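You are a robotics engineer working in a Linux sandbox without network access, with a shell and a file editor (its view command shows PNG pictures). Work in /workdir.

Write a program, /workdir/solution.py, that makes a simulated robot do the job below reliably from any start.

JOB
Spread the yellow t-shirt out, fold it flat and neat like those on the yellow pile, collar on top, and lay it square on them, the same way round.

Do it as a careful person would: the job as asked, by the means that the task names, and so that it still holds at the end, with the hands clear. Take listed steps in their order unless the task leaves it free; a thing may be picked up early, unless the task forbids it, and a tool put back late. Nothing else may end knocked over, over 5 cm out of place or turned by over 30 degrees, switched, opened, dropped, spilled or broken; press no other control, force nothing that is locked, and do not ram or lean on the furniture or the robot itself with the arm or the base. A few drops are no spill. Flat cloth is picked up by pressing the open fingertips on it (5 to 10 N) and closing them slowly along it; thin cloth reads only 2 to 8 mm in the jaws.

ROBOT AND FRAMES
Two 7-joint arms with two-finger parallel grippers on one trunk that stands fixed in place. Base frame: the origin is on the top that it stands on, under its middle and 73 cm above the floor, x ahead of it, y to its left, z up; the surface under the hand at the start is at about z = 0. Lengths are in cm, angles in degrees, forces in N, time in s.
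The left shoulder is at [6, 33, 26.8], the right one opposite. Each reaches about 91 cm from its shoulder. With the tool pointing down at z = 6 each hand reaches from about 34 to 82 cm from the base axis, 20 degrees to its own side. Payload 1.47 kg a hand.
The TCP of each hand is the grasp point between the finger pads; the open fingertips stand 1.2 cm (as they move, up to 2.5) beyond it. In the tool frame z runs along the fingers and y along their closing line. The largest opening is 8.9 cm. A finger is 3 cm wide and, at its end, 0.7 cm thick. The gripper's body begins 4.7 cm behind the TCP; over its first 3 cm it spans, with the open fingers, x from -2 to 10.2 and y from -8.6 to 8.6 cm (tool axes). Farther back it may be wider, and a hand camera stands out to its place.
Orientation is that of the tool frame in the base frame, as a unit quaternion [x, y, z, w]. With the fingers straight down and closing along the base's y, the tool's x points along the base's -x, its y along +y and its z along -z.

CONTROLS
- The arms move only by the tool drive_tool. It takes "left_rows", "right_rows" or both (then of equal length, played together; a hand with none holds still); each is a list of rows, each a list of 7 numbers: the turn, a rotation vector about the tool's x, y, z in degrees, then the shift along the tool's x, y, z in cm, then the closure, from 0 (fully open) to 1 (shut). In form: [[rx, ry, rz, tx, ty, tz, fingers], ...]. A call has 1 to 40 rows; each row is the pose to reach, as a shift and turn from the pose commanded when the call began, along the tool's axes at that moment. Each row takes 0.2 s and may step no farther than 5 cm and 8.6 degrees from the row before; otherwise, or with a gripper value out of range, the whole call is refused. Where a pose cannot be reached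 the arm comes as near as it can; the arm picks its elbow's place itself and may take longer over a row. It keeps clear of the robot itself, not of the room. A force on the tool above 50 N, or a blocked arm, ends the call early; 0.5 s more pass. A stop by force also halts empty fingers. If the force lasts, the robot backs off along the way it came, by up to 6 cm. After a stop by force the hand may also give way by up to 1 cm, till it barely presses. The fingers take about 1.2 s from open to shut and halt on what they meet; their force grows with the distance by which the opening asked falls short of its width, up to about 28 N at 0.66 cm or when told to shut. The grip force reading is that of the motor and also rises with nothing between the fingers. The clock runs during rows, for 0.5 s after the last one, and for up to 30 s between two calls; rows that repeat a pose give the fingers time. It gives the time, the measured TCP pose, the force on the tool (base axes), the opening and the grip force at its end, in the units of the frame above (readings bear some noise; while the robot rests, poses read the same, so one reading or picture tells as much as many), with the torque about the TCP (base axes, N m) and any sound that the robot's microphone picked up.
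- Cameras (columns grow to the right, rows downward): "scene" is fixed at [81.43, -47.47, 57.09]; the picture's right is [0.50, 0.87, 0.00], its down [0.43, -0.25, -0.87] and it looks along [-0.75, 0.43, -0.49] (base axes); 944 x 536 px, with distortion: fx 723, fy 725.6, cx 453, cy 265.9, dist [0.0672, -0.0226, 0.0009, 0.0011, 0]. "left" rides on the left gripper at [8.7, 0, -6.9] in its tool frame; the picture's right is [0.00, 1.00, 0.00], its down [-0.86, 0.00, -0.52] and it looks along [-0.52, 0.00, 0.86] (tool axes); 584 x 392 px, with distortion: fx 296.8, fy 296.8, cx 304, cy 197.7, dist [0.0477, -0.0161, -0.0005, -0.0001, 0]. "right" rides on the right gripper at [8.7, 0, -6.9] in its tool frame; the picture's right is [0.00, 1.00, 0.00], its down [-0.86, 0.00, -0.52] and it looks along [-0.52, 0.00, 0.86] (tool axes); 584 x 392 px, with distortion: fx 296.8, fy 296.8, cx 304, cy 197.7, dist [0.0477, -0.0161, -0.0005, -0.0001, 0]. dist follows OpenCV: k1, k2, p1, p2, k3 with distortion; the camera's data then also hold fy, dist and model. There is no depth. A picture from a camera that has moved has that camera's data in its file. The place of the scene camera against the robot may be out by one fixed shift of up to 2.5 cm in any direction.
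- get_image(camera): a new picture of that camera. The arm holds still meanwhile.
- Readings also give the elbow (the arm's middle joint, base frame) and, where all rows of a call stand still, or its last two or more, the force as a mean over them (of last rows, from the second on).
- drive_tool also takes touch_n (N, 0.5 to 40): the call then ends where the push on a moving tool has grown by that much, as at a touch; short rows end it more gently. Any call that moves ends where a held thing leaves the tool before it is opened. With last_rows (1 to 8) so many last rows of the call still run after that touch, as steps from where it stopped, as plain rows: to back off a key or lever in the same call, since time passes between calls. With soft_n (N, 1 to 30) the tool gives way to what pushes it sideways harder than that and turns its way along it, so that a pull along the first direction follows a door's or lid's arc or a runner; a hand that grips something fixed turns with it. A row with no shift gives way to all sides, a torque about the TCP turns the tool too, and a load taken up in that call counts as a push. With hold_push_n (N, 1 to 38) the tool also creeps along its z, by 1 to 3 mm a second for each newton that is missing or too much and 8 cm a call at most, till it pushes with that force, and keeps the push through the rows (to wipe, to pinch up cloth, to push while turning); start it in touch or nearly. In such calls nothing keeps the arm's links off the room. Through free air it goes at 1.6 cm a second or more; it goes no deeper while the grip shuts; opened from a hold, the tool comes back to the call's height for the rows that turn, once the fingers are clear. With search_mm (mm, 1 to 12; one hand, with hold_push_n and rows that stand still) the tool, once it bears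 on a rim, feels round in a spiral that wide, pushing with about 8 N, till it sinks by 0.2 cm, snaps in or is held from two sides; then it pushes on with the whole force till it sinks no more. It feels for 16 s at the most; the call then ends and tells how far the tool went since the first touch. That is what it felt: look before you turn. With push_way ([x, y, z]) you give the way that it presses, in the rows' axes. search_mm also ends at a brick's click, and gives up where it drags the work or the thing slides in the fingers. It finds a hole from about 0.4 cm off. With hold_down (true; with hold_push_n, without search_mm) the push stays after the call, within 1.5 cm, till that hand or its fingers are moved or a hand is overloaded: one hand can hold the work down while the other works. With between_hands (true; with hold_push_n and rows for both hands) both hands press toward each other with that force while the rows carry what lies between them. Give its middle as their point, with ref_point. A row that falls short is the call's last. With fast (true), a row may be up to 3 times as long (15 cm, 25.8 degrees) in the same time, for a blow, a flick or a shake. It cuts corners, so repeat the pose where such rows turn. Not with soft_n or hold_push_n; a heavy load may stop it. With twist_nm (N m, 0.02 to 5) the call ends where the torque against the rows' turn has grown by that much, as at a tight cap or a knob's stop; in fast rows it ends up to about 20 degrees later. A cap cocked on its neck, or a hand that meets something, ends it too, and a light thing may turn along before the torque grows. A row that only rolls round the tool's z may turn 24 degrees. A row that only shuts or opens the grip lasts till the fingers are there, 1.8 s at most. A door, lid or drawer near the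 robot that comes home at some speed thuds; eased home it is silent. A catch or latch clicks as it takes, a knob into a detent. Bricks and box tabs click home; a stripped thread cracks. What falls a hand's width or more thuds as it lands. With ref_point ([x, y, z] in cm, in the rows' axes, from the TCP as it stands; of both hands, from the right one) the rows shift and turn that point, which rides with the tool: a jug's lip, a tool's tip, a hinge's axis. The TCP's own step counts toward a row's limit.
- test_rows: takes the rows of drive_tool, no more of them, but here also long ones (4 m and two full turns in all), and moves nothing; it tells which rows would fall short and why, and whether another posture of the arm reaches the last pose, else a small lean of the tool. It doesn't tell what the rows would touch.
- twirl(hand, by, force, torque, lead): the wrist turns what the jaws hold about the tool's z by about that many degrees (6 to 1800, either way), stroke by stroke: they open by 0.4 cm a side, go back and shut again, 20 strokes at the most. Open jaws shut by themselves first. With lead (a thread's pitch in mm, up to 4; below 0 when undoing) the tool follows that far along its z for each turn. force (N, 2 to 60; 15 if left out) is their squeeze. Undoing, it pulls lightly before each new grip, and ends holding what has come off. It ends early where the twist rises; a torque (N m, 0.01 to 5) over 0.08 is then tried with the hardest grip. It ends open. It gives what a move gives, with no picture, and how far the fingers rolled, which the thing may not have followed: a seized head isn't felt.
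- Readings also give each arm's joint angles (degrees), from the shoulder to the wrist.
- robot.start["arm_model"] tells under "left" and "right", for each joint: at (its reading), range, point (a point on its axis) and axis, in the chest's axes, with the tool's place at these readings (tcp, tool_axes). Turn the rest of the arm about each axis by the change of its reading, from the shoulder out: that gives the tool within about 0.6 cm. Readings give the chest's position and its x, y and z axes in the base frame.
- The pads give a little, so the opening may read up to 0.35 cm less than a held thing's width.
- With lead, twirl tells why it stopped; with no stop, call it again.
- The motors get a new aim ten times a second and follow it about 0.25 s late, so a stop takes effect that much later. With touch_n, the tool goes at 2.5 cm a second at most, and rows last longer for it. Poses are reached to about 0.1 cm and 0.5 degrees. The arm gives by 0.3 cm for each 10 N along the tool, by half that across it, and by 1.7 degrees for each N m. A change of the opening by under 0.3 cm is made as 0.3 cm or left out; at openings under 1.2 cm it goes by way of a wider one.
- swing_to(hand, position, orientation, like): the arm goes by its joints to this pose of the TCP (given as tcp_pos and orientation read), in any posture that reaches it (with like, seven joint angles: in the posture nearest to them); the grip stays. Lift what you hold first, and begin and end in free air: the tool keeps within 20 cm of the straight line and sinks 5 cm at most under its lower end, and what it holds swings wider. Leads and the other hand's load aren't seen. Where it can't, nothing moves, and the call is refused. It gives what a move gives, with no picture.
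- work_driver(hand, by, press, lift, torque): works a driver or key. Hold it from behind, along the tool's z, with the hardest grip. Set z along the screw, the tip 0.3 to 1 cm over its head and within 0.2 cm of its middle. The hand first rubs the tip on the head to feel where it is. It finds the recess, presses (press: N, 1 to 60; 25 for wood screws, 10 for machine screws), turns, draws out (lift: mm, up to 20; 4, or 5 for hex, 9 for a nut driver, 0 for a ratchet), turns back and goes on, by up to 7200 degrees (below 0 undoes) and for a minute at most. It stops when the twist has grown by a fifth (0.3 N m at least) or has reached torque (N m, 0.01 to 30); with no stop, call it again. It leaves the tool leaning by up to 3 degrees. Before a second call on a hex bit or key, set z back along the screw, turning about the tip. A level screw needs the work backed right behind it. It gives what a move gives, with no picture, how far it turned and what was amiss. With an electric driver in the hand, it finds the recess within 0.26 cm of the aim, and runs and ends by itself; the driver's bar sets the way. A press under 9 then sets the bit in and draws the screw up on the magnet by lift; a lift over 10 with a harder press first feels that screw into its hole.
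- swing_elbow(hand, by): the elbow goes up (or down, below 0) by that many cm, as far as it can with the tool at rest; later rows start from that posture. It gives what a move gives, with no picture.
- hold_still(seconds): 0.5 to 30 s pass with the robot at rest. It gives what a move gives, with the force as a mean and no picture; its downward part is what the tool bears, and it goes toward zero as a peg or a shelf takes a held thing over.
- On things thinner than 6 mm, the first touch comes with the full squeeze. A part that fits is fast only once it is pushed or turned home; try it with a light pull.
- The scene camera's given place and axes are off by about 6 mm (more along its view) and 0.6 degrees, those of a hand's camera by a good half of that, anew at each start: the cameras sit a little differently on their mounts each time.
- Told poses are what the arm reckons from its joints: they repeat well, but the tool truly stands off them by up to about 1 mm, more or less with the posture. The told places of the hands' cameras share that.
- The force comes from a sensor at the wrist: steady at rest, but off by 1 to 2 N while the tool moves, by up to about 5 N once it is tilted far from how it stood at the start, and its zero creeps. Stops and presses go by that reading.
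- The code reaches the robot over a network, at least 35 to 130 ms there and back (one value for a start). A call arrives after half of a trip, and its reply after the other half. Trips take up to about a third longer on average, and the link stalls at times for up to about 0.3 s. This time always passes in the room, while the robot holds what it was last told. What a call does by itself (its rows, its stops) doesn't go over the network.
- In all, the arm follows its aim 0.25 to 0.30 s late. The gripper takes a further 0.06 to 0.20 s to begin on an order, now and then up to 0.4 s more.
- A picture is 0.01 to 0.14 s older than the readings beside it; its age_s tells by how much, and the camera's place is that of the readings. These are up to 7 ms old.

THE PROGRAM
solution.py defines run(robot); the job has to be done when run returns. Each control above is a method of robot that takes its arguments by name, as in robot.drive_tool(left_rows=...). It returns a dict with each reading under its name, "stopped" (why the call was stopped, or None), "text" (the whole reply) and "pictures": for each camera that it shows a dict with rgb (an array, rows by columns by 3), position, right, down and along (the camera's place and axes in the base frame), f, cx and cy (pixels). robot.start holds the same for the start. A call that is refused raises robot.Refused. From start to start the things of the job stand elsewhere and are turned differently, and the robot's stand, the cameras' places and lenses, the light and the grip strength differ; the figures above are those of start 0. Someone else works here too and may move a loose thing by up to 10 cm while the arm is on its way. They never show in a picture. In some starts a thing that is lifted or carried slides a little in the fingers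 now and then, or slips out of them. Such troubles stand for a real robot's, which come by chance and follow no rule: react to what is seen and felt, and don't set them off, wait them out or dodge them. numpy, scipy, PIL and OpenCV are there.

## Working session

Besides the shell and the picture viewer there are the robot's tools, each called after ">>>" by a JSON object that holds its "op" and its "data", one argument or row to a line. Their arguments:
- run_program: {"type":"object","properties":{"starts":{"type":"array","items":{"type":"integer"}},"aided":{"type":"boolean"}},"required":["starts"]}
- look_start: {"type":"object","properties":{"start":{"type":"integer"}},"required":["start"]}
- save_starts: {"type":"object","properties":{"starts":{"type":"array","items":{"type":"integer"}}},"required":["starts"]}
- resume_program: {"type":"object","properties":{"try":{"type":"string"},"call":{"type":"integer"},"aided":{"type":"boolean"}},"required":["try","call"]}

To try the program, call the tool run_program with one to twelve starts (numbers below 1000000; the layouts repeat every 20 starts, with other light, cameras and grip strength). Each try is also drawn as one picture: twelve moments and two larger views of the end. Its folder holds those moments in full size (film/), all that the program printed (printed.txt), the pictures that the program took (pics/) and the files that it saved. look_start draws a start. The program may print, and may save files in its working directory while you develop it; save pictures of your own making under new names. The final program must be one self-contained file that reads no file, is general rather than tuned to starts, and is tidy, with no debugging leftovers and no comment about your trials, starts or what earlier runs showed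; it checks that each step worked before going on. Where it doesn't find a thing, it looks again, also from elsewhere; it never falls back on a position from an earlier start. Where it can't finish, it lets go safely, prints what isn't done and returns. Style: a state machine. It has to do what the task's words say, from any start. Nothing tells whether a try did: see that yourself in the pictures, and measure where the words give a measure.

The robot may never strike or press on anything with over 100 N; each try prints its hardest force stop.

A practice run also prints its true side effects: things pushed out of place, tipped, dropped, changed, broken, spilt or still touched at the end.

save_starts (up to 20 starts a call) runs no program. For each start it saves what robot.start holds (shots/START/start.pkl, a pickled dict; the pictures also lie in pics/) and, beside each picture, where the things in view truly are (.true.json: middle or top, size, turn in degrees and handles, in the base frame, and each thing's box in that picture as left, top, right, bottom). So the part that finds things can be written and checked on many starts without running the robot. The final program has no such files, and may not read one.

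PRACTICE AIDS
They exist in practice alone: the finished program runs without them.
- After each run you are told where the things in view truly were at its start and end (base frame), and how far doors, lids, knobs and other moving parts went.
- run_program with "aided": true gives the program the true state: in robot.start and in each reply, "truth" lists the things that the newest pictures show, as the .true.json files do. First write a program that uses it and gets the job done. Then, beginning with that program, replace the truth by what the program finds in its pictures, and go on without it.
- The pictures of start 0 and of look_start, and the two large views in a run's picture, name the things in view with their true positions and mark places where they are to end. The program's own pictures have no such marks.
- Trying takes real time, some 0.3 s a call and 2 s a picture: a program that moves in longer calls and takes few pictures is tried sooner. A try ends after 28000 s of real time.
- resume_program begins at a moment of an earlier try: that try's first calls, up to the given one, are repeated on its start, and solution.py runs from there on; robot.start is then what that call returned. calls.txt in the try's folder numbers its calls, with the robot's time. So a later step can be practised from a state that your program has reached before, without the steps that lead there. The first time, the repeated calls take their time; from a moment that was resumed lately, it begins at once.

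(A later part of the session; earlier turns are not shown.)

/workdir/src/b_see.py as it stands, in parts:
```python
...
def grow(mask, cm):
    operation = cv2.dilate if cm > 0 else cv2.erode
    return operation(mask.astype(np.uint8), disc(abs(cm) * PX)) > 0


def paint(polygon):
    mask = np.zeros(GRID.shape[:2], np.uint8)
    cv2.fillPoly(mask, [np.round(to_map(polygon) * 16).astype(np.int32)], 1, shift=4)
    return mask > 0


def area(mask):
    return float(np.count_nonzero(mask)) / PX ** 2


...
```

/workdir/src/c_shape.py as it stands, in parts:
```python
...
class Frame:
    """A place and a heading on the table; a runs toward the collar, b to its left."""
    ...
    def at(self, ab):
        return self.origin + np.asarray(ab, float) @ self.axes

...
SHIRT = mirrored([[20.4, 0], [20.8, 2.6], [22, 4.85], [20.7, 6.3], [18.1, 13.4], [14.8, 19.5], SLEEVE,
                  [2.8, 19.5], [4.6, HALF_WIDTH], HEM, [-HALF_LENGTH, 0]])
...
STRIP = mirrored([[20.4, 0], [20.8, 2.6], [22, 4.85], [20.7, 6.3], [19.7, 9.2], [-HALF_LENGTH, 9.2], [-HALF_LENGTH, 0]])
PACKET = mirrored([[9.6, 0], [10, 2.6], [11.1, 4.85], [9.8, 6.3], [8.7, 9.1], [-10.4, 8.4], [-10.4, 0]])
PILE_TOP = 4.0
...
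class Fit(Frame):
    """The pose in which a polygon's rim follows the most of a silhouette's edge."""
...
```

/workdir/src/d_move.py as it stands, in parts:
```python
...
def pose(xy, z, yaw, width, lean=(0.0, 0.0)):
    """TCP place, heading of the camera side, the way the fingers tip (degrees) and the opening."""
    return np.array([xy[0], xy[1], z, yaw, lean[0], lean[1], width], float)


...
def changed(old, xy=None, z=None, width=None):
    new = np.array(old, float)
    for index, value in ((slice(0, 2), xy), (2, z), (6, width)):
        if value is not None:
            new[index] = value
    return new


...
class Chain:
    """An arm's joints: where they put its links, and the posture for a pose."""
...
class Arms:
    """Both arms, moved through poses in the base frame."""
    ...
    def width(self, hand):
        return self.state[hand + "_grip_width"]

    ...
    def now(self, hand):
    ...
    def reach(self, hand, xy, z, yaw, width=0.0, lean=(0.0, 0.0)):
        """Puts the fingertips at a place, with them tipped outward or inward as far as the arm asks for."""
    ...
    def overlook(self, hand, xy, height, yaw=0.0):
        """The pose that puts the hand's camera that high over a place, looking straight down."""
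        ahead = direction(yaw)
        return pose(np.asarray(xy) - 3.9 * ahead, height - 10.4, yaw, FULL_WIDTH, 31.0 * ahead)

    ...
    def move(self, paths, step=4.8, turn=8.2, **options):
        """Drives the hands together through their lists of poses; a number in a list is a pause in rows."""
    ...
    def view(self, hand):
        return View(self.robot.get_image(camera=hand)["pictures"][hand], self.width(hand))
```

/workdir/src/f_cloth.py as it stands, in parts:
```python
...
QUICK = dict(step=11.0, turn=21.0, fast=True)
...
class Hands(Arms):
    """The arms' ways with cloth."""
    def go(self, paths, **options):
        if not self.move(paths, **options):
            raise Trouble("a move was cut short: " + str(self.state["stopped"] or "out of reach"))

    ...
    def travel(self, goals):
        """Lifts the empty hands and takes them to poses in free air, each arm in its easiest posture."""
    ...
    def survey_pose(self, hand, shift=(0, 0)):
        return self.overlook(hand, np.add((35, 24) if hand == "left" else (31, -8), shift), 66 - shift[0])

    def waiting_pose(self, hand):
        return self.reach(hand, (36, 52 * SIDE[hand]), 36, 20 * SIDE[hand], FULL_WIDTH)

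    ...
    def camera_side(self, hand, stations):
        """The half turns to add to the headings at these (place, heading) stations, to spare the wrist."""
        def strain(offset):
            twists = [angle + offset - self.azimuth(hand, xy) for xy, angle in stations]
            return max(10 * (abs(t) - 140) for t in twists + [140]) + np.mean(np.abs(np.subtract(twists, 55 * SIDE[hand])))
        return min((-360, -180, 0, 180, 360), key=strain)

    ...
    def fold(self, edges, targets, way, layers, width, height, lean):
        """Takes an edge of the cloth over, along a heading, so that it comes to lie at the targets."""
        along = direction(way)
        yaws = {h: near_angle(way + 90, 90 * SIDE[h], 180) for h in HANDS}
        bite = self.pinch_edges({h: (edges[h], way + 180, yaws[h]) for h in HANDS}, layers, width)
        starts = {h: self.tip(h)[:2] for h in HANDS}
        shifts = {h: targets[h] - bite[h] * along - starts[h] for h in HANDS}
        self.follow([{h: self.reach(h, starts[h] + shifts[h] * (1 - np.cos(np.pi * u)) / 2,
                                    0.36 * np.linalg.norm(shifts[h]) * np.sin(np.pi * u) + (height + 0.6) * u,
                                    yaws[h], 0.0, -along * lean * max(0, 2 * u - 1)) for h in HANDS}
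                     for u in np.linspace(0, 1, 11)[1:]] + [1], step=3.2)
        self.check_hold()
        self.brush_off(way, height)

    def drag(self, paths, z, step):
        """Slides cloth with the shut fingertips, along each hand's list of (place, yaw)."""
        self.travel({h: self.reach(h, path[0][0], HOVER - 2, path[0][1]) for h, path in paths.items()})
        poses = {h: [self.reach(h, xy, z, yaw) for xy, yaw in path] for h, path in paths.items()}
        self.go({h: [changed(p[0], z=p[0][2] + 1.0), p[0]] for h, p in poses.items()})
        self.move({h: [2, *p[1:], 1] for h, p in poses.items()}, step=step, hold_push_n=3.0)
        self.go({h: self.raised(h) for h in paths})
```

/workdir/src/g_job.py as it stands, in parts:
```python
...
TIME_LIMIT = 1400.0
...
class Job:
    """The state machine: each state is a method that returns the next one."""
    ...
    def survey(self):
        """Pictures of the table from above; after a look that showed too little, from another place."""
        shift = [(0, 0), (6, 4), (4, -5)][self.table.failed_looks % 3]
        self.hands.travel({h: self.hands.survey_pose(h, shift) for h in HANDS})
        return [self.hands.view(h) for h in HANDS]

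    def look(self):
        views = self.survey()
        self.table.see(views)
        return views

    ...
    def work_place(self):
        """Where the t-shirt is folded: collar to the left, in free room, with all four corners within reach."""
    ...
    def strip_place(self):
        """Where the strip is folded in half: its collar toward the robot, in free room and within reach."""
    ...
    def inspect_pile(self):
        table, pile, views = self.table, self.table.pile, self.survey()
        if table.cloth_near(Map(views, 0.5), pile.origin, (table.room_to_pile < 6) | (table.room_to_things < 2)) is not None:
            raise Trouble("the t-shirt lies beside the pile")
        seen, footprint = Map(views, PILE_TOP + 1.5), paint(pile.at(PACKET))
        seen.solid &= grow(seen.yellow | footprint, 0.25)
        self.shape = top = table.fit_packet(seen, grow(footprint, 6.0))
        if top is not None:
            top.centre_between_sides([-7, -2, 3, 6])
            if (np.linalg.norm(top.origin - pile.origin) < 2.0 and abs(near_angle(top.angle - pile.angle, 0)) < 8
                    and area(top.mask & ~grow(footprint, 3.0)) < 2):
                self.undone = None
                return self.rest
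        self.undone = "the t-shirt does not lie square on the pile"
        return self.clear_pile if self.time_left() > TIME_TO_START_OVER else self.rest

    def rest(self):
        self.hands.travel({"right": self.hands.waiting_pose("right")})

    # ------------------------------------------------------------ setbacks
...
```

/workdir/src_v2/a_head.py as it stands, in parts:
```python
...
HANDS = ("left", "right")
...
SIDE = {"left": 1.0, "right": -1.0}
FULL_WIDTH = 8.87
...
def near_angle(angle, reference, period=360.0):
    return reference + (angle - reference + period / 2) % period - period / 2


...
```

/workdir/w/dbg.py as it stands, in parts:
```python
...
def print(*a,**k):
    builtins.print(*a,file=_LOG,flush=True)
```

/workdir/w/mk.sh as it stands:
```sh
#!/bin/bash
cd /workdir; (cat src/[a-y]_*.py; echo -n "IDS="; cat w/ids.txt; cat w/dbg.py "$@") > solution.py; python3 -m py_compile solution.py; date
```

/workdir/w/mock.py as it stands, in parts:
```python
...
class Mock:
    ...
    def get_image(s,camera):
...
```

```bash
cd /workdir && python3 - <<'E'
p='src/g_job.py'; s=open(p).read()
s=s.replace("""< 2.0 and abs(near_angle(top.angle - pile.angle, 0)) < 8
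                    and area(top.mask & ~grow(footprint, 3.0)) < 2):""","""< 1.8 and abs(near_angle(top.angle - pile.angle, 0)) < 6
                    and area(top.mask & ~grow(footprint, 2.5)) < 1):""")
s=s.replace("""        self.hands.travel({"right": self.hands.waiting_pose("right")})
""","""        self.hands.move({"right": self.hands.waiting_pose("right")}, **QUICK)
""")
open(p,'w').write(s)
E
cat > w/dry.py <<'E'
def VARS(s): return {}
UP=10.
def _dry(robot):
    J=Job(robot); H=J.hands; T=J.table
    J.look(); print('pile',T.pile.origin,T.pile.angle)
    now0,play0,post0,sp0=Arms.now,Arms.play,Chain.posture,Hands.survey_pose
    Hands.check_hold=lambda s,h=None:None
    Hands.press=lambda s,d,f=0:s.go({h:changed(p,z=p[2]+UP) for h,p in d.items()})
    Hands.shut=lambda s,sw:s.go({h:changed(s.now(h),width=0) for h in sw})
    Hands.width=lambda s,h:max(.6,s.state[h+'_grip_width'])
    go0=Hands.go
    def lift(p): return p if np.isscalar(p) else changed(p,z=max(p[2],UP))
    Arms.play=lambda s,rows,**o:play0(s,{h:[lift(p) for p in r] for h,r in rows.items()},**{k:v for k,v in o.items() if k!='hold_push_n'})
    def fake(poly,fr):
        m=paint(fr.at(poly)); T.shirt=m; J.shape=Fit(m,poly,fr.angle+np.arange(-6,7,6))
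    def step(f):
        try: f()
        except Trouble as e: print('TROUBLE',e)
    def surv(): print('>> survey'); H.travel({h:H.survey_pose(h) for h in HANDS})
    step(J.draw_out)
    def ft(hand,end):
        H.travel({hand:H.overlook(hand,end+[-17,44*SIDE[hand]],48)})
        tail=end+[-6,46*SIDE[hand]]; return paint(np.array([end,tail,(end+tail)/2+[8,0]])),tail
    J.find_tail=ft
    step(J.trail_out); step(J.lay_diagonal); surv()
    fake(SHIRT,Frame((45,-6),17)); step(J.take_edge); step(J.lay_out); surv()
    T.map.print_on=lambda m:1
    fake(SHIRT,J.work_place()); step(J.take_edge); step(J.lay_out); surv()
    fake(SHIRT,J.work_place()); step(J.fold_sides); surv()
    fake(STRIP,J.work_place()); step(J.turn_strip); surv()
    fake(STRIP,J.strip_place()); step(J.fold_in_half); surv()
    s=J.strip_place(); fake(PACKET,Frame(s.at([-11,0]),s.angle+180)); step(J.stack); surv(); J.rest()
_run=_dry
E
w/mk.sh w/x1.py w/dry.py
```

```text
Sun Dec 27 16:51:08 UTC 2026
```

>>> {"op": "run_program", "data": {
  "starts": [0,4,8,14],
  "aided": true
}}

```text
start 0: the program ran to its end; ended at 257 s after 92 calls; force stops 0; side effects: none; picture: runs/022_start0/film.png
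truly, at the start (base frame, cm): yellow t-shirt middle [29.6, -20.0, 2.8], its own corners (two of the hem, then the upper outer ends) [[25.3, -22.8, 0.2], [27.6, -17.1, 0.2], [23.9, -14.9, 1.0], [30.8, -26.7, 0.1]], the middle of its top edge [35.6, -18.2, 1.5], 21% lying open; candle tin lid middle [38.0, -44.0, 0.7], turned -90.0 degrees; gift candle tin middle [47.0, -44.0, 2.3], turned -90.0 degrees; gift candle middle [56.0, -44.0, 1.8], turned -90.0 degrees; leaf cloth middle [28.4, -61.2, 2.1], its own corners [[18.5, -60.0, 1.0], [27.3, -57.9, 0.1], [43.9, -54.9, 1.0], [28.4, -72.2, 0.2]], 28% lying open; folded yellow t-shirt middle [30.4, 26.4, 3.1], turned -82.0 degrees; folded yellow t-shirt middle [30.6, 26.1, 1.0], turned -84.0 degrees; pink gift tray middle [58.0, -62.5, 1.5], turned -90.0 degrees
truly, at the end (base frame, cm): yellow t-shirt middle [29.6, -20.0, 2.8], its own corners (two of the hem, then the upper outer ends) [[25.3, -22.8, 0.2], [27.6, -17.1, 0.2], [23.9, -14.9, 1.0], [30.8, -26.7, 0.1]], the middle of its top edge [35.6, -18.2, 1.5], 21% lying open; candle tin lid middle [38.0, -44.0, 0.7], turned -90.0 degrees; leaf cloth middle [28.4, -61.2, 2.1], its own corners [[18.5, -60.0, 1.0], [27.3, -57.9, 0.1], [43.9, -54.9, 1.0], [28.4, -72.2, 0.2]], 28% lying open; gift candle tin middle [47.0, -44.0, 2.3], turned -90.0 degrees

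start 4: the program ran to its end; ended at 266 s after 93 calls; force stops 0; side effects: none; picture: runs/022_start4/film.png
truly, at the start (base frame, cm): yellow t-shirt middle [27.0, -12.8, 2.8], its own corners (two of the hem, then the upper outer ends) [[23.3, -16.4, 0.2], [24.5, -10.4, 0.2], [20.4, -9.0, 1.0], [29.5, -19.3, 0.1]], the middle of its top edge [32.5, -10.0, 1.5], 20% lying open; gift candle middle [46.0, -44.0, 1.8], turned -90.0 degrees; gift candle tin middle [37.0, -44.0, 2.3], turned -90.0 degrees; candle tin lid middle [28.0, -44.0, 0.7], turned -90.0 degrees; pink gift tray middle [48.0, -62.5, 1.5], turned -90.0 degrees; folded yellow t-shirt middle [22.7, 15.5, 3.1], turned -101.0 degrees; folded yellow t-shirt middle [22.3, 14.4, 1.0], turned -104.0 degrees; leaf cloth middle [18.4, -61.2, 2.1], its own corners [[8.5, -60.0, 1.0], [17.3, -57.9, 0.1], [33.9, -54.9, 1.0], [18.4, -72.2, 0.2]], 28% lying open
truly, at the end (base frame, cm): yellow t-shirt middle [27.0, -12.8, 2.8], its own corners (two of the hem, then the upper outer ends) [[23.3, -16.4, 0.2], [24.5, -10.4, 0.2], [20.4, -9.0, 1.0], [29.5, -19.2, 0.1]], the middle of its top edge [32.5, -10.0, 1.5], 20% lying open; gift candle tin middle [37.0, -44.0, 2.3], turned -90.0 degrees; gift candle middle [46.0, -44.0, 1.8], turned -90.0 degrees; candle tin lid middle [28.0, -44.0, 0.7], turned -90.0 degrees; pink gift tray middle [48.0, -62.5, 1.5], turned -90.0 degrees; leaf cloth middle [18.4, -61.2, 2.1], its own corners [[8.5, -60.0, 1.0], [17.3, -57.9, 0.1], [33.9, -54.9, 1.0], [18.4, -72.2, 0.2]], 28% lying open

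start 8: the program ran to its end; ended at 270 s after 94 calls; force stops 0; side effects: none; picture: runs/022_start8/film.png
truly, at the start (base frame, cm): yellow t-shirt middle [33.3, -17.4, 2.8], its own corners (two of the hem, then the upper outer ends) [[29.4, -20.8, 0.2], [30.9, -14.8, 0.2], [26.9, -13.2, 1.0], [35.4, -24.0, 0.1]], the middle of its top edge [39.0, -14.9, 1.5], 20% lying open; gift candle tin middle [47.0, -44.0, 2.3], turned -90.0 degrees; candle tin lid middle [38.0, -44.0, 0.7], turned -90.0 degrees; gift candle middle [56.0, -44.0, 1.8], turned -90.0 degrees; leaf cloth middle [28.4, -61.2, 2.1], its own corners [[18.4, -60.0, 1.0], [27.3, -57.9, 0.1], [43.9, -54.9, 1.0], [28.4, -72.2, 0.2]], 28% lying open; folded yellow t-shirt middle [29.9, 16.4, 3.1], turned -105.0 degrees; pink gift tray middle [58.0, -62.5, 1.5], turned -90.0 degrees; folded yellow t-shirt middle [29.5, 15.6, 1.0], turned -107.0 degrees
truly, at the end (base frame, cm): yellow t-shirt middle [33.3, -17.4, 2.8], its own corners (two of the hem, then the upper outer ends) [[29.4, -20.8, 0.2], [30.9, -14.8, 0.2], [26.9, -13.2, 1.0], [35.4, -24.0, 0.1]], the middle of its top edge [39.0, -14.9, 1.5], 20% lying open; candle tin lid middle [38.0, -44.0, 0.7], turned -90.0 degrees; leaf cloth middle [28.4, -61.2, 2.1], its own corners [[18.4, -60.0, 1.0], [27.3, -57.9, 0.1], [43.9, -54.9, 1.0], [28.4, -72.2, 0.2]], 28% lying open; gift candle tin middle [47.0, -44.0, 2.3], turned -90.0 degrees; gift candle middle [56.0, -44.0, 1.8], turned -90.0 degrees

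start 14: the program ran to its end; ended at 269 s after 90 calls; force stops 0; side effects: none; picture: runs/022_start14/film.png
truly, at the start (base frame, cm): yellow t-shirt middle [30.4, -2.8, 2.8], its own corners (two of the hem, then the upper outer ends) [[26.2, -5.7, 0.2], [28.4, 0.1, 0.2], [24.6, 2.2, 1.0], [31.8, -9.5, 0.1]], the middle of its top edge [36.4, -0.9, 1.6], 20% lying open; folded yellow t-shirt middle [29.4, 37.8, 3.1], turned -90.0 degrees; candle tin lid middle [38.0, -34.0, 0.7], turned -90.0 degrees; folded yellow t-shirt middle [29.3, 36.9, 1.0], turned -93.0 degrees; gift candle tin middle [47.0, -34.0, 2.3], turned -90.0 degrees; gift candle middle [56.0, -34.0, 1.8], turned -90.0 degrees
truly, at the end (base frame, cm): yellow t-shirt middle [30.4, -2.8, 2.8], its own corners (two of the hem, then the upper outer ends) [[26.2, -5.7, 0.2], [28.4, 0.1, 0.2], [24.6, 2.2, 1.0], [31.8, -9.5, 0.1]], the middle of its top edge [36.4, -0.9, 1.6], 20% lying open; leaf cloth middle [28.4, -51.2, 2.1], its own corners [[18.5, -50.0, 1.0], [27.3, -47.9, 0.1], [43.9, -44.9, 1.0], [28.4, -62.2, 0.2]], 28% lying open; candle tin lid middle [38.0, -34.0, 0.7], turned -90.0 degrees; gift candle tin middle [47.0, -34.0, 2.3], turned -90.0 degrees; pink gift tray middle [58.0, -52.5, 1.5], turned -90.0 degrees; gift candle middle [56.0, -34.0, 1.8], turned -90.0 degrees
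```

```bash
cd /workdir; cat > w/sh.py <<'E'
import sys,re
# short log: sh.py RUN_startN [from] [to]
a=int(sys.argv[2]) if len(sys.argv)>2 else 0; b=int(sys.argv[3]) if len(sys.argv)>3 else 9999; n=0
for l in open(f'/workdir/runs/{sys.argv[1]}/log.txt'):
    m=re.match(r'  #(\d+)',l)
    if m: n=int(m[1])
    if not a<=n<=b or 'pic left' in l and 'own' not in l: continue
    l=re.sub(r' R=\d+| e=\[[^]]*\]|np.float32|array','',l).replace(', ',',')
    l=re.sub(r'(-?\d+\.\d)\d',r'\1',l) if 0 else l
    l=re.sub(r'\|(.) \[(.*?)\] F\[(.*?)\]',lambda m:'|'+m[1]+' '+','.join('%.0f'%float(v) for v in m[2].split(',')[:2])+',%.1f'%float(m[2].split(',')[2])+' F'+','.join('%.0f'%float(v) for v in m[3].split(',')),l)
    print(l.strip()[:260])
E
python3 w/sh.py 022_start4
```

```text
start 4 {}
#1 drive9 t=2.9 |l 31,24,55.6 F0,0,0 w8.88 q=[-6,-52,12,110,7,89,7] |r 27,-8,55.6 F-0,0,0 w8.88 q=[3,-42,31,99,5,92,33]
#2 swing0 t=4.7 |l 31,24,55.6 F0,0,0 w8.88 q=[-6,-52,12,110,7,89,7] |r 27,-8,55.7 F0,0,0 w8.88 q=[47,-31,13,98,-20,96,55]
#3 pic left own [[23.3,-16.4,0.2],[24.5,-10.4,0.2],[20.4,-9.0,1.0],[29.5,-19.3,0.1]] neck [32.5,-10.0,1.5] open 0.2 top 7.1
#4 pic right own [[23.3,-16.4,0.2],[24.5,-10.4,0.2],[20.4,-9.0,1.0],[29.5,-19.3,0.1]] neck [32.5,-10.0,1.5] open 0.2 top 7.1
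pile [22.72629264 15.8753922 ] -10.952068507514639
>> draw_out t=5
#5 drive5 t=11.1 |l 31,24,55.6 F0,0,0 w8.88 q=[-6,-52,12,110,7,89,7] |r 36,-52,37.3 F0,0,0 w8.88 q=[44,-45,-48,113,-32,99,21]
#6 swing0 t=14.6 |l 31,24,55.6 F0,0,0 w8.88 q=[-6,-52,12,110,7,89,7] |r 36,-52,37.3 F-0,0,0 w8.88 q=[-49,-24,13,116,5,87,-18]
#7 drive5 t=16.6 |l 33,-7,15.4 F-0,0,0 w4.0 q=[-54,-29,102,118,33,60,52] |r 36,-52,37.3 F-0,-0,0 w8.88 q=[-49,-24,13,116,5,87,-18]
#8 swing0 t=19.3 |l 33,-7,15.3 F-0,0,0 w4.0 q=[44,8,12,120,-2,53,77] |r 36,-52,37.3 F0,0,0 w8.88 q=[-49,-24,13,116,5,87,-18]
#9 drive1 t=20.1 |l 33,-7,12.5 F-0,0,-0 w4.0 q=[44,11,12,122,-3,47,78] |r 36,-52,37.3 F0,0,0 w8.88 q=[-49,-24,13,116,5,87,-18]
#10 drive1 t=21.6 |l 33,-7,12.5 F-0,0,0 w0.0 q=[44,10,12,122,-3,47,78] |r 36,-52,37.3 F0,0,0 w8.88 q=[-49,-24,13,116,5,87,-18]
>> trail_out t=22
#11 drive28 t=27.8 |l 49,37,10.5 F-0,0,-0 w0.0 q=[12,5,-18,134,2,42,73] |r 36,-52,37.3 F0,0,0 w8.88 q=[-49,-24,13,116,5,87,-18]
#12 drive5 t=29.9 |l 49,37,10.5 F-0,0,-0 w0.0 q=[12,5,-18,134,2,42,73] |r 28,-7,37.6 F0,-0,0 w8.88 q=[-25,-81,42,132,43,85,8]
#13 swing0 t=32.2 |l 49,37,10.5 F-0,0,-0 w0.0 q=[12,5,-18,134,2,42,73] |r 28,-7,37.5 F0,0,0 w8.88 q=[51,-40,11,135,-21,70,66]
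#14 drive6 t=34.2 |l 49,37,10.5 F-0,0,-0 w0.0 q=[12,5,-18,134,2,42,73] |r 44,-7,15.4 F-0,0,-0 w4.04 q=[27,4,8,126,0,51,141]
#15 drive1 t=35.1 |l 49,37,10.5 F-0,0,-0 w0.0 q=[12,5,-18,134,2,42,73] |r 44,-7,12.5 F0,0,0 w4.04 q=[27,6,8,128,-1,46,142]
#16 drive1 t=36.5 |l 49,37,10.5 F-0,0,-0 w0.0 q=[12,5,-18,134,2,42,73] |r 44,-7,12.5 F0,0,0 w0.0 q=[27,6,8,128,-1,46,142]
>> lay_diagonal t=36
#17 drive11 t=39.3 |l 26,25,44.3 F-0,0,-0 w0.0 q=[16,-44,3,117,2,107,108] |r 26,-17,44.4 F0,0,-0 w0.0 q=[33,-37,3,113,2,104,126]
#18 drive15 t=43.0 |l 26,31,44.2 F-0,0,-0 w0.0 q=[15,-47,-4,118,-3,108,102] |r 26,-23,44.4 F0,0,0 w0.0 q=[32,-42,-3,116,-2,106,119]
#19 drive13 t=50.7 |l 53,16,10.0 F-0,0,0 w0.0 q=[11,16,9,120,-4,45,113] |r 53,-38,10.0 F0,0,0 w0.0 q=[37,15,-45,126,16,44,73]
#20 drive1 t=52.2 |l 53,16,10.0 F-0,0,-0 w4.0 q=[11,16,9,120,-4,45,113] |r 53,-38,10.0 F-0,0,0 w4.0 q=[37,15,-45,126,15,44,73]
#21 drive2 t=53.4 |l 53,16,16.0 F-0,0,-0 w4.0 q=[11,10,9,116,-2,54,112] |r 53,-38,16.0 F0,0,0 w4.0 q=[40,7,-48,123,7,52,79]
>> survey
#22 drive6 t=55.6 |l 31,24,55.7 F0,0,0 w8.88 q=[28,-48,2,110,-13,90,26] |r 27,-8,55.6 F0,0,-0 w8.84 q=[64,-29,4,97,-27,98,61]
>> take_edge t=56
#23 drive8 t=66.8 |l 47,20,15.4 F-0,-0,0 w3.44 q=[100,-14,-81,133,-15,49,-134] |r 21,3,15.4 F-0,0,0 w3.36 q=[71,-8,-3,138,-4,53,54]
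#24 swing0 t=69.5 |l 47,20,15.3 F-0,0,-0 w3.44 q=[6,-2,11,133,5,47,-149] |r 21,3,15.4 F0,0,0 w3.36 q=[71,-8,-3,138,-3,53,53]
#25 drive1 t=70.3 |l 48,20,12.5 F-1,0,-0 w3.44 q=[6,1,10,135,5,42,-150] |r 21,2,12.5 F-0,0,0 w3.36 q=[71,-5,-3,140,-4,48,54]
#26 drive1 t=71.7 |l 48,20,12.5 F-0,0,-0 w0.0 q=[6,1,10,135,5,42,-150] |r 21,2,12.4 F-0,0,0 w0.0 q=[71,-5,-3,140,-4,48,54]
>> lay_out t=72
#27 drive14 t=75.2 |l 41,2,54.0 F-0,0,-0 w0.0 q=[16,7,31,58,-5,108,-24] |r 55,-26,48.9 F-0,0,0 w0.0 q=[44,19,-54,55,17,110,-112]
#28 drive26 t=81.0 |l 14,-13,10.1 F-0,0,0 w0.0 q=[31,14,50,128,-16,44,23] |r 33,-38,10.1 F0,0,-0 w0.0 q=[36,-40,-50,164,-39,51,-92]
#29 drive1 t=82.4 |l 14,-13,10.4 F-0,0,-0 w3.0 q=[31,14,50,128,-15,44,22] |r 33,-38,10.4 F-0,0,0 w3.0 q=[36,-40,-50,163,-39,52,-92]
#30 drive8 t=84.6 |l 10,-14,10.0 F-0,0,-0 w3.0 q=[37,17,50,126,-18,45,29] |r 29,-39,10.0 F0,0,0 w3.0 q=[25,-50,-48,170,-42,58,-95]
#31 drive2 t=85.7 |l 11,-14,15.5 F-0,0,-0 w3.0 q=[32,8,54,124,-9,51,22] |r 29,-39,15.5 F0,0,0 w3.0 q=[27,-56,-40,164,-35,68,-95]
== goals {'left': [14.2,-12.4],'right': [32.9,-37.5]}
>> survey
#32 drive6 t=87.8 |l 31,24,55.7 F-0,0,0 w8.88 q=[12,-48,8,110,-3,89,17] |r 27,-8,55.5 F0,0,-0 w8.88 q=[-1,-44,32,98,7,92,31]
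#33 swing0 t=89.7 |l 31,24,55.7 F-0,0,-0 w8.88 q=[12,-48,8,110,-3,89,17] |r 27,-8,55.5 F-0,0,-0 w8.88 q=[47,-31,13,98,-20,96,55]
>> take_edge t=90
#34 drive5 t=105.4 |l 57,4,15.8 F0,-0,2 w3.44 q=[22,28,8,90,-1,64,-39] |r 60,-27,15.8 F1,0,1 w3.36 q=[25,21,-21,103,7,62,70]
#35 swing0 t=106.9 |l 57,4,15.4 F-0,0,-0 w3.44 q=[22,28,8,91,-1,64,-39] |r 60,-27,15.9 F0,0,0 w3.36 q=[-3,20,11,103,-5,62,79]
#36 drive1 t=107.8 |l 56,4,12.4 F-0,0,-0 w3.44 q=[22,30,9,94,-1,59,-39] |r 59,-27,12.4 F0,0,0 w3.36 q=[-3,22,10,106,-5,57,79]
#37 drive1 t=109.3 |l 56,4,12.4 F-0,0,-0 w0.0 q=[22,30,9,94,-1,59,-39] |r 59,-27,12.4 F0,0,0 w0.0 q=[-3,22,10,106,-5,57,79]
>> lay_out t=109
#38 drive12 t=112.5 |l 41,2,53.9 F-0,0,-0 w0.0 q=[28,7,16,57,-2,108,-26] |r 55,-25,48.9 F0,0,0 w0.0 q=[1,14,11,56,-3,108,80]
#39 drive26 t=118.3 |l 14,-12,10.0 F0,0,0 w0.0 q=[44,11,36,128,-10,43,18] |r 33,-37,10.0 F-0,0,0 w0.0 q=[-11,-27,2,166,1,41,59]
#40 drive1 t=119.7 |l 14,-12,10.3 F-0,0,-0 w3.0 q=[44,11,36,128,-9,43,18] |r 33,-37,10.3 F-0,0,0 w3.0 q=[-11,-28,2,166,1,42,59]
#41 drive8 t=121.9 |l 10,-14,10.0 F-0,0,-0 w3.0 q=[49,14,37,126,-12,44,24] |r 29,-39,9.9 F-0,0,0 w3.0 q=[-14,-37,-1,172,-1,45,55]
#42 drive2 t=122.9 |l 11,-14,15.5 F-0,0,0 w3.0 q=[46,6,39,124,-5,51,19] |r 30,-39,15.5 F0,0,0 w3.0 q=[-14,-44,0,166,0,58,55]
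== goals {'left': [14.2,-12.4],'right': [32.9,-37.5]}
>> survey
#43 drive6 t=125.1 |l 31,24,55.6 F-0,1,0 w8.88 q=[25,-48,4,110,-11,91,25] |r 27,-8,55.5 F0,0,-0 w8.88 q=[10,-39,29,99,0,92,38]
#44 swing0 t=126.7 |l 31,24,55.6 F-0,1,-0 w8.88 q=[25,-48,4,110,-12,90,25] |r 27,-8,55.4 F0,0,0 w8.88 q=[48,-31,13,98,-20,96,55]
>> fold_sides t=127
#45 drive6 t=136.1 |l 57,4,15.5 F-0,0,-0 w3.36 q=[14,29,19,91,-6,64,144] |r 59,-27,15.4 F0,0,0 w3.4 q=[25,21,-21,103,7,62,70]
#46 swing0 t=137.6 |l 57,4,15.4 F-0,0,-0 w3.36 q=[14,29,19,91,-6,64,144] |r 59,-27,15.4 F-0,0,0 w3.4 q=[-3,20,11,103,-6,62,79]
#47 drive1 t=139.2 |l 56,4,12.4 F-0,0,-0 w3.36 q=[14,31,18,94,-7,59,145] |r 59,-27,12.4 F0,0,0 w3.4 q=[-3,22,10,106,-6,57,79]
#48 drive1 t=141.4 |l 56,4,12.4 F-0,0,-0 w0.0 q=[14,31,18,94,-7,59,145] |r 59,-27,12.4 F0,0,0 w0.0 q=[-3,22,10,106,-6,57,79]
#49 drive21 t=146.3 |l 30,-6,10.0 F-0,0,-0 w0.0 q=[115,15,-53,130,0,40,174] |r 49,-31,10.0 F0,0,0 w0.0 q=[-8,-1,10,146,10,24,62]
#50 drive1 t=147.6 |l 30,-6,10.3 F0,0,-0 w3.0 q=[115,14,-53,130,-1,40,175] |r 49,-31,10.3 F0,0,-0 w3.0 q=[-8,-2,10,146,10,24,62]
#51 drive9 t=150.0 |l 26,-8,10.0 F-0,0,-0 w3.0 q=[110,12,-46,130,12,42,166] |r 45,-33,10.0 F0,0,-0 w3.0 q=[-9,-4,9,144,1,39,69]
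#52 drive2 t=151.1 |l 27,-8,15.5 F-0,0,-0 w3.0 q=[110,4,-48,126,4,51,172] |r 45,-33,15.4 F-0,0,0 w3.0 q=[-9,-9,9,140,2,49,68]
#53 drive2 t=153.8 |l 12,-13,15.4 F-0,0,-0 w3.28 q=[159,25,-81,123,25,56,175] |r 31,-38,15.5 F0,0,0 w3.28 q=[-12,-44,0,166,2,54,55]
#54 drive1 t=155.5 |l 12,-13,12.5 F-0,0,-0 w3.28 q=[155,27,-75,124,28,53,174] |r 31,-38,12.4 F0,0,0 w3.28 q=[-13,-39,-1,170,2,47,54]
#55 drive1 t=156.9 |l 12,-13,12.5 F-0,0,-0 w0.0 q=[155,27,-75,124,28,53,174] |r 31,-38,12.4 F0,0,0 w0.0 q=[-13,-40,-1,170,2,47,54]
#56 drive21 t=161.8 |l 39,-3,10.0 F-0,0,-0 w0.0 q=[96,29,-58,116,41,61,127] |r 42,-34,10.0 F-0,0,0 w0.0 q=[-10,-2,11,140,-5,53,73]
#57 drive1 t=163.1 |l 39,-3,10.3 F-0,0,-0 w3.0 q=[96,29,-58,115,40,62,127] |r 41,-34,10.3 F0,0,0 w3.0 q=[-10,-2,11,140,-5,53,73]
#58 drive9 t=165.6 |l 43,-2,9.9 F-0,0,-0 w3.0 q=[100,33,-62,116,36,53,128] |r 46,-32,9.9 F0,0,0 w3.0 q=[-9,-1,10,142,0,40,70]
#59 drive2 t=166.6 |l 43,-2,15.5 F-0,0,-0 w3.0 q=[106,26,-69,115,29,58,134] |r 45,-33,15.5 F-0,0,-0 w3.0 q=[-9,-9,9,140,2,49,67]
>> survey
#60 drive6 t=169.7 |l 31,24,55.6 F-0,1,-0 w8.88 q=[150,56,-163,109,23,94,-9] |r 27,-8,55.5 F-0,0,0 w8.88 q=[12,-39,28,99,-2,92,39]
#61 swing0 t=174.2 |l 31,24,55.6 F-0,0,-0 w8.88 q=[-4,-50,12,110,6,89,8] |r 27,-8,55.5 F-0,0,0 w8.88 q=[12,-39,28,99,-2,92,39]
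>> turn_strip t=174
#62 drive5 t=186.2 |l 27,-3,15.5 F-0,0,-0 w0.0 q=[12,-6,48,134,6,50,-14] |r 49,-26,15.5 F0,0,0 w0.0 q=[-11,0,21,130,0,50,78]
#63 swing0 t=187.8 |l 27,-3,15.5 F-0,0,0 w0.0 q=[48,-4,12,134,1,50,-10] |r 49,-26,15.5 F0,0,0 w0.0 q=[-11,0,21,130,0,50,78]
#64 drive4 t=190.0 |l 27,-3,10.0 F-0,0,0 w0.0 q=[48,2,12,138,-1,40,-8] |r 49,-26,10.1 F0,0,0 w0.0 q=[-10,6,20,133,-3,41,80]
#65 drive27 t=196.1 |l 25,-13,10.0 F-0,1,-0 w0.0 q=[57,16,12,119,-4,45,71] |r 54,-0,9.8 F0,0,0 w0.0 q=[9,33,30,98,-20,54,48]
#66 drive2 t=197.1 |l 25,-13,15.0 F-0,1,-0 w0.0 q=[56,11,12,117,-3,52,70] |r 54,-1,14.9 F0,0,-0 w0.0 q=[6,29,34,96,-19,60,46]
>> survey
#67 drive6 t=199.2 |l 31,24,55.7 F-0,1,-0 w8.88 q=[49,-48,-4,109,-25,95,38] |r 54,-1,15.0 F0,0,0 w0.0 q=[6,29,34,96,-19,60,46]
#68 drive5 t=201.7 |l 31,24,55.7 F-0,1,-0 w8.88 q=[49,-48,-4,109,-25,95,38] |r 27,-8,55.7 F-0,0,-0 w8.88 q=[6,-40,30,98,2,92,36]
#69 swing0 t=203.6 |l 31,24,55.8 F-0,1,0 w8.88 q=[-3,-51,12,110,5,89,9] |r 27,-8,55.7 F0,-0,0 w8.88 q=[6,-40,30,98,2,92,36]
#70 swing0 t=206.0 |l 31,24,55.8 F-0,1,0 w8.88 q=[-3,-51,12,110,5,89,9] |r 27,-8,55.7 F0,0,0 w8.88 q=[47,-30,13,97,-20,96,55]
>> fold_in_half t=206
#71 drive5 t=210.5 |l 20,0,15.4 F-0,0,0 w4.2 q=[-15,-78,70,142,65,86,110] |r 20,-14,15.4 F0,0,0 w4.16 q=[36,-55,24,170,16,60,134]
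#72 swing0 t=212.7 |l 20,-0,15.4 F-0,1,0 w4.2 q=[56,-18,15,148,-3,47,162] |r 20,-14,15.4 F-0,0,0 w4.16 q=[37,-55,24,170,16,60,134]
#73 drive1 t=213.6 |l 20,0,12.4 F0,1,0 w4.2 q=[55,-14,16,151,-3,41,162] |r 20,-14,12.4 F-0,0,0 w4.16 q=[37,-50,26,173,19,52,134]
#74 drive1 t=215.2 |l 20,0,12.4 F-0,0,0 w0.0 q=[55,-14,16,151,-3,41,162] |r 20,-14,12.4 F-0,0,-0 w0.0 q=[37,-50,26,173,19,52,134]
#75 drive21 t=220.1 |l 57,-0,10.1 F-0,0,-0 w0.0 q=[29,56,-1,53,12,91,116] |r 57,-14,9.9 F-0,0,0 w0.0 q=[11,44,10,75,1,86,109]
#76 drive1 t=221.4 |l 57,0,10.5 F-0,0,-0 w3.0 q=[29,55,-1,53,12,92,116] |r 57,-14,10.2 F-0,0,0 w3.0 q=[11,43,10,75,1,86,109]
#77 drive9 t=223.9 |l 62,-0,9.9 F-0,0,-0 w3.0 q=[35,43,-6,77,5,61,118] |r 62,-14,10.0 F0,0,0 w3.0 q=[13,31,7,97,-4,53,112]
#78 drive2 t=225.0 |l 61,-0,15.4 F0,1,0 w3.0 q=[36,38,-7,76,5,67,118] |r 61,-14,15.5 F0,0,0 w3.0 q=[13,25,7,96,-4,59,112]
>> survey
#79 drive6 t=227.9 |l 31,24,55.5 F-0,1,-0 w8.88 q=[46,-48,-3,109,-23,94,37] |r 27,-8,55.5 F0,0,-0 w8.88 q=[30,-34,21,99,-12,93,48]
#80 swing0 t=230.5 |l 31,24,55.5 F-0,1,-0 w8.88 q=[-3,-51,12,110,5,89,9] |r 27,-8,55.5 F0,0,-0 w8.88 q=[30,-34,21,99,-12,93,48]
>> stack t=230
#81 drive5 t=236.1 |l 59,-0,15.5 F-0,0,-0 w4.52 q=[9,49,37,63,-21,84,132] |r 59,-14,15.3 F-0,0,0 w4.52 q=[14,30,7,87,0,73,109]
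#82 swing0 t=238.2 |l 59,-0,15.5 F-0,0,-0 w4.52 q=[23,45,12,63,-2,82,123] |r 59,-14,15.3 F-0,0,0 w4.52 q=[14,30,7,87,0,73,109]
#83 drive1 t=240.0 |l 58,-0,12.5 F-0,0,-0 w4.52 q=[23,44,11,70,-2,76,123] |r 58,-14,12.7 F0,0,0 w4.52 q=[14,30,6,91,0,69,109]
#84 drive1 t=241.9 |l 58,-0,12.5 F-0,0,-0 w0.0 q=[23,44,11,70,-2,76,123] |r 58,-14,12.7 F-0,0,0 w0.0 q=[14,30,6,91,1,69,109]
#85 drive12 t=245.1 |l 43,-0,27.3 F-0,0,0 w0.0 q=[25,11,15,95,4,82,129] |r 43,-14,27.5 F0,0,0 w0.0 q=[16,-3,9,112,5,81,113]
#86 drive20 t=249.7 |l 17,24,26.1 F-0,0,0 w0.0 q=[20,-39,4,145,9,108,102] |r 14,10,26.0 F-0,0,0 w0.0 q=[33,-1,30,117,34,78,152]
#87 drive17 t=253.8 |l 32,21,10.0 F-0,0,-0 w0.0 q=[17,1,4,139,5,70,96] |r 29,8,10.0 F0,0,0 w0.0 q=[29,22,21,114,21,62,139]
#88 drive1 t=255.1 |l 32,21,10.3 F-0,0,-0 w3.0 q=[17,0,4,138,5,71,96] |r 29,8,10.2 F-0,0,0 w3.0 q=[29,21,21,114,21,62,139]
#89 drive9 t=257.5 |l 36,20,12.1 F-0,0,-0 w3.0 q=[16,-20,7,156,3,44,100] |r 33,7,12.1 F0,0,-0 w3.0 q=[40,10,17,124,-3,46,159]
#90 drive2 t=258.6 |l 35,21,17.7 F-0,0,-0 w3.0 q=[18,-28,5,152,2,56,100] |r 32,7,17.7 F-0,0,-0 w3.0 q=[40,5,17,120,-2,55,159]
>> survey
#91 drive6 t=261.4 |l 31,24,55.6 F-0,1,-0 w8.88 q=[38,-47,-1,109,-18,92,32] |r 27,-8,55.4 F-0,0,0 w8.88 q=[53,-30,11,98,-22,96,57]
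#92 swing0 t=263.1 |l 31,24,55.5 F-0,1,-0 w8.88 q=[-4,-50,12,110,6,89,8] |r 27,-8,55.4 F0,0,0 w8.88 q=[53,-30,11,98,-22,96,57]
#93 drive5 t=265.6 |l 31,24,55.6 F-0,0,-0 w8.88 q=[-4,-50,12,110,6,89,8] |r 36,-52,37.3 F-0,0,0 w8.88 q=[49,-48,-49,113,-35,102,24]
```

```bash
cd /workdir && python3 - <<'E'
p='src/f_cloth.py'; s=open(p).read()
s=s.replace("""        yaws = {h: near_angle(way + 90, 90 * SIDE[h], 180) for h in HANDS}
""","""        yaws = {h: near_angle(way + 90, 90 * SIDE[h], 180) for h in HANDS}
        if np.linalg.norm(edges["left"] - edges["right"]) > 26:
            yaws = {h: yaw + self.camera_side(h, [(edges[h], yaw), (targets[h], yaw)]) for h, yaw in yaws.items()}
""")
open(p,'w').write(s)
E
cat > w/chk.py <<'E'
import sys,re,glob,numpy as np
# forces, notes and wound-up joints in the logs of a run
for d in sorted(glob.glob(f'/workdir/runs/{sys.argv[1]}_start*')):
    st=''; print('--',d[-12:])
    for l in open(d+'/log.txt'):
        if l.startswith('>>'): st=l.split()[1]
        elif not l.startswith(('  #','==','start','pile')) and l.strip(): print('  ',st,l.strip()[:200])
        F=[eval(x) for x in re.findall(r' F(\[.*?\])',l)]; Q=[eval(x) for x in re.findall(r' q=(\[.*?\])',l)]
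        if F:
            note=l.rsplit(']',1)[-1].strip() if ' e=' not in l else re.split(r' e=\[.*?\]',l)[-1].strip()
            if max(np.linalg.norm(f) for f in F)>float(sys.argv[2]) or max(abs(q[6]) for q in Q)>170 or max(abs(q[2]) for q in Q)>110 or (note and 'touch' not in note and 'push' not in note): print('  ',st,l.split()[0],[round(float(np.linalg.norm(f))) for f in F],Q,note[:160])
E
python3 w/chk.py 022 4
```

```text
-- s/022_start0
   fold_sides #54 [1, 0] [[56, -13, 17, 149, 0, 43, 172], [4, -40, 5, 170, 4, 47, 86]] 
   fold_sides #55 [0, 0] [[56, -13, 17, 149, 0, 43, 172], [4, -40, 5, 170, 4, 47, 86]] 
-- /022_start14
-- s/022_start4
   fold_sides #49 [0, 0] [[115, 15, -53, 130, 0, 40, 174], [-8, -1, 10, 146, 10, 24, 62]] 
   fold_sides #50 [0, 0] [[115, 14, -53, 130, -1, 40, 175], [-8, -2, 10, 146, 10, 24, 62]] 
   fold_sides #52 [1, 0] [[110, 4, -48, 126, 4, 51, 172], [-9, -9, 9, 140, 2, 49, 68]] 
   fold_sides #53 [0, 0] [[159, 25, -81, 123, 25, 56, 175], [-12, -44, 0, 166, 2, 54, 55]] 
   fold_sides #54 [1, 0] [[155, 27, -75, 124, 28, 53, 174], [-13, -39, -1, 170, 2, 47, 54]] 
   fold_sides #55 [0, 0] [[155, 27, -75, 124, 28, 53, 174], [-13, -40, -1, 170, 2, 47, 54]] 
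   survey #60 [1, 0] [[150, 56, -163, 109, 23, 94, -9], [12, -39, 28, 99, -2, 92, 39]] 
-- s/022_start8
   fold_sides #50 [0, 1] [[42, 12, 16, 126, -23, 39, 174], [-15, -3, 11, 148, 8, 23, 70]] 
   fold_sides #51 [0, 1] [[42, 12, 16, 126, -23, 39, 173], [-15, -4, 11, 148, 8, 24, 70]] 
   fold_sides #58 [0, 1] [[-91, -45, 119, 98, 48, 75, 112], [-18, -3, 14, 142, -2, 53, 78]] 
   fold_sides #59 [0, 1] [[-91, -45, 119, 98, 48, 75, 112], [-18, -4, 14, 142, -2, 54, 78]] 
   fold_sides #60 [1, 0] [[-88, -48, 116, 100, 48, 65, 110], [-18, -3, 14, 144, 1, 39, 76]] 
   fold_sides #61 [1, 1] [[-85, -43, 112, 98, 43, 70, 114], [-17, -11, 13, 141, 3, 49, 74]] 
```

```bash
cd /workdir && cat > w/v.py <<'E'
def VARS(s): return dict(TIME_LIMIT=680)
_rest=Job.rest
def _pat(self):
    H=self.hands; pile=self.table.pile; print('>> pat')
    def side():
        H.travel({'left':H.waiting_pose('left')}); c=pile.origin+[6,-30]
        H.travel({'right':pose(c,14,90,FULL_WIDTH,(0,0))}); H.go({'right':pose(c+[0,8],16,90,FULL_WIDTH,(0,75))}); H.view('right'); H.go({'right':pose(c,20,90,FULL_WIDTH,(0,0))})
        H.travel({'right':H.waiting_pose('right')}); self.robot.get_image(camera='scene')
    try:
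        side()
        for a,b in ((-8.5,6),(-8.5,0),(-8.5,-6),(0,-6),(6,-6),(6,6),(0,6)):
            p=H.reach('left',pile.at([a,b]),PILE_TOP+7,pile.angle+90,2.0)
            H.go({'left':p}); H.move({'left':[changed(p,z=p[2]-5.8)]},step=1.2,touch_n=5.0); H.go({'left':p}); self.robot.get_image(camera='scene')
        side(); self.survey(); _rest(self)
    except (Trouble,self.robot.Refused) as e: print('pat trouble',e)
Job.rest=_pat
E
w/mk.sh w/x1.py w/v.py; cp -r src src_v3
```

```text
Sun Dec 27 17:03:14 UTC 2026
```

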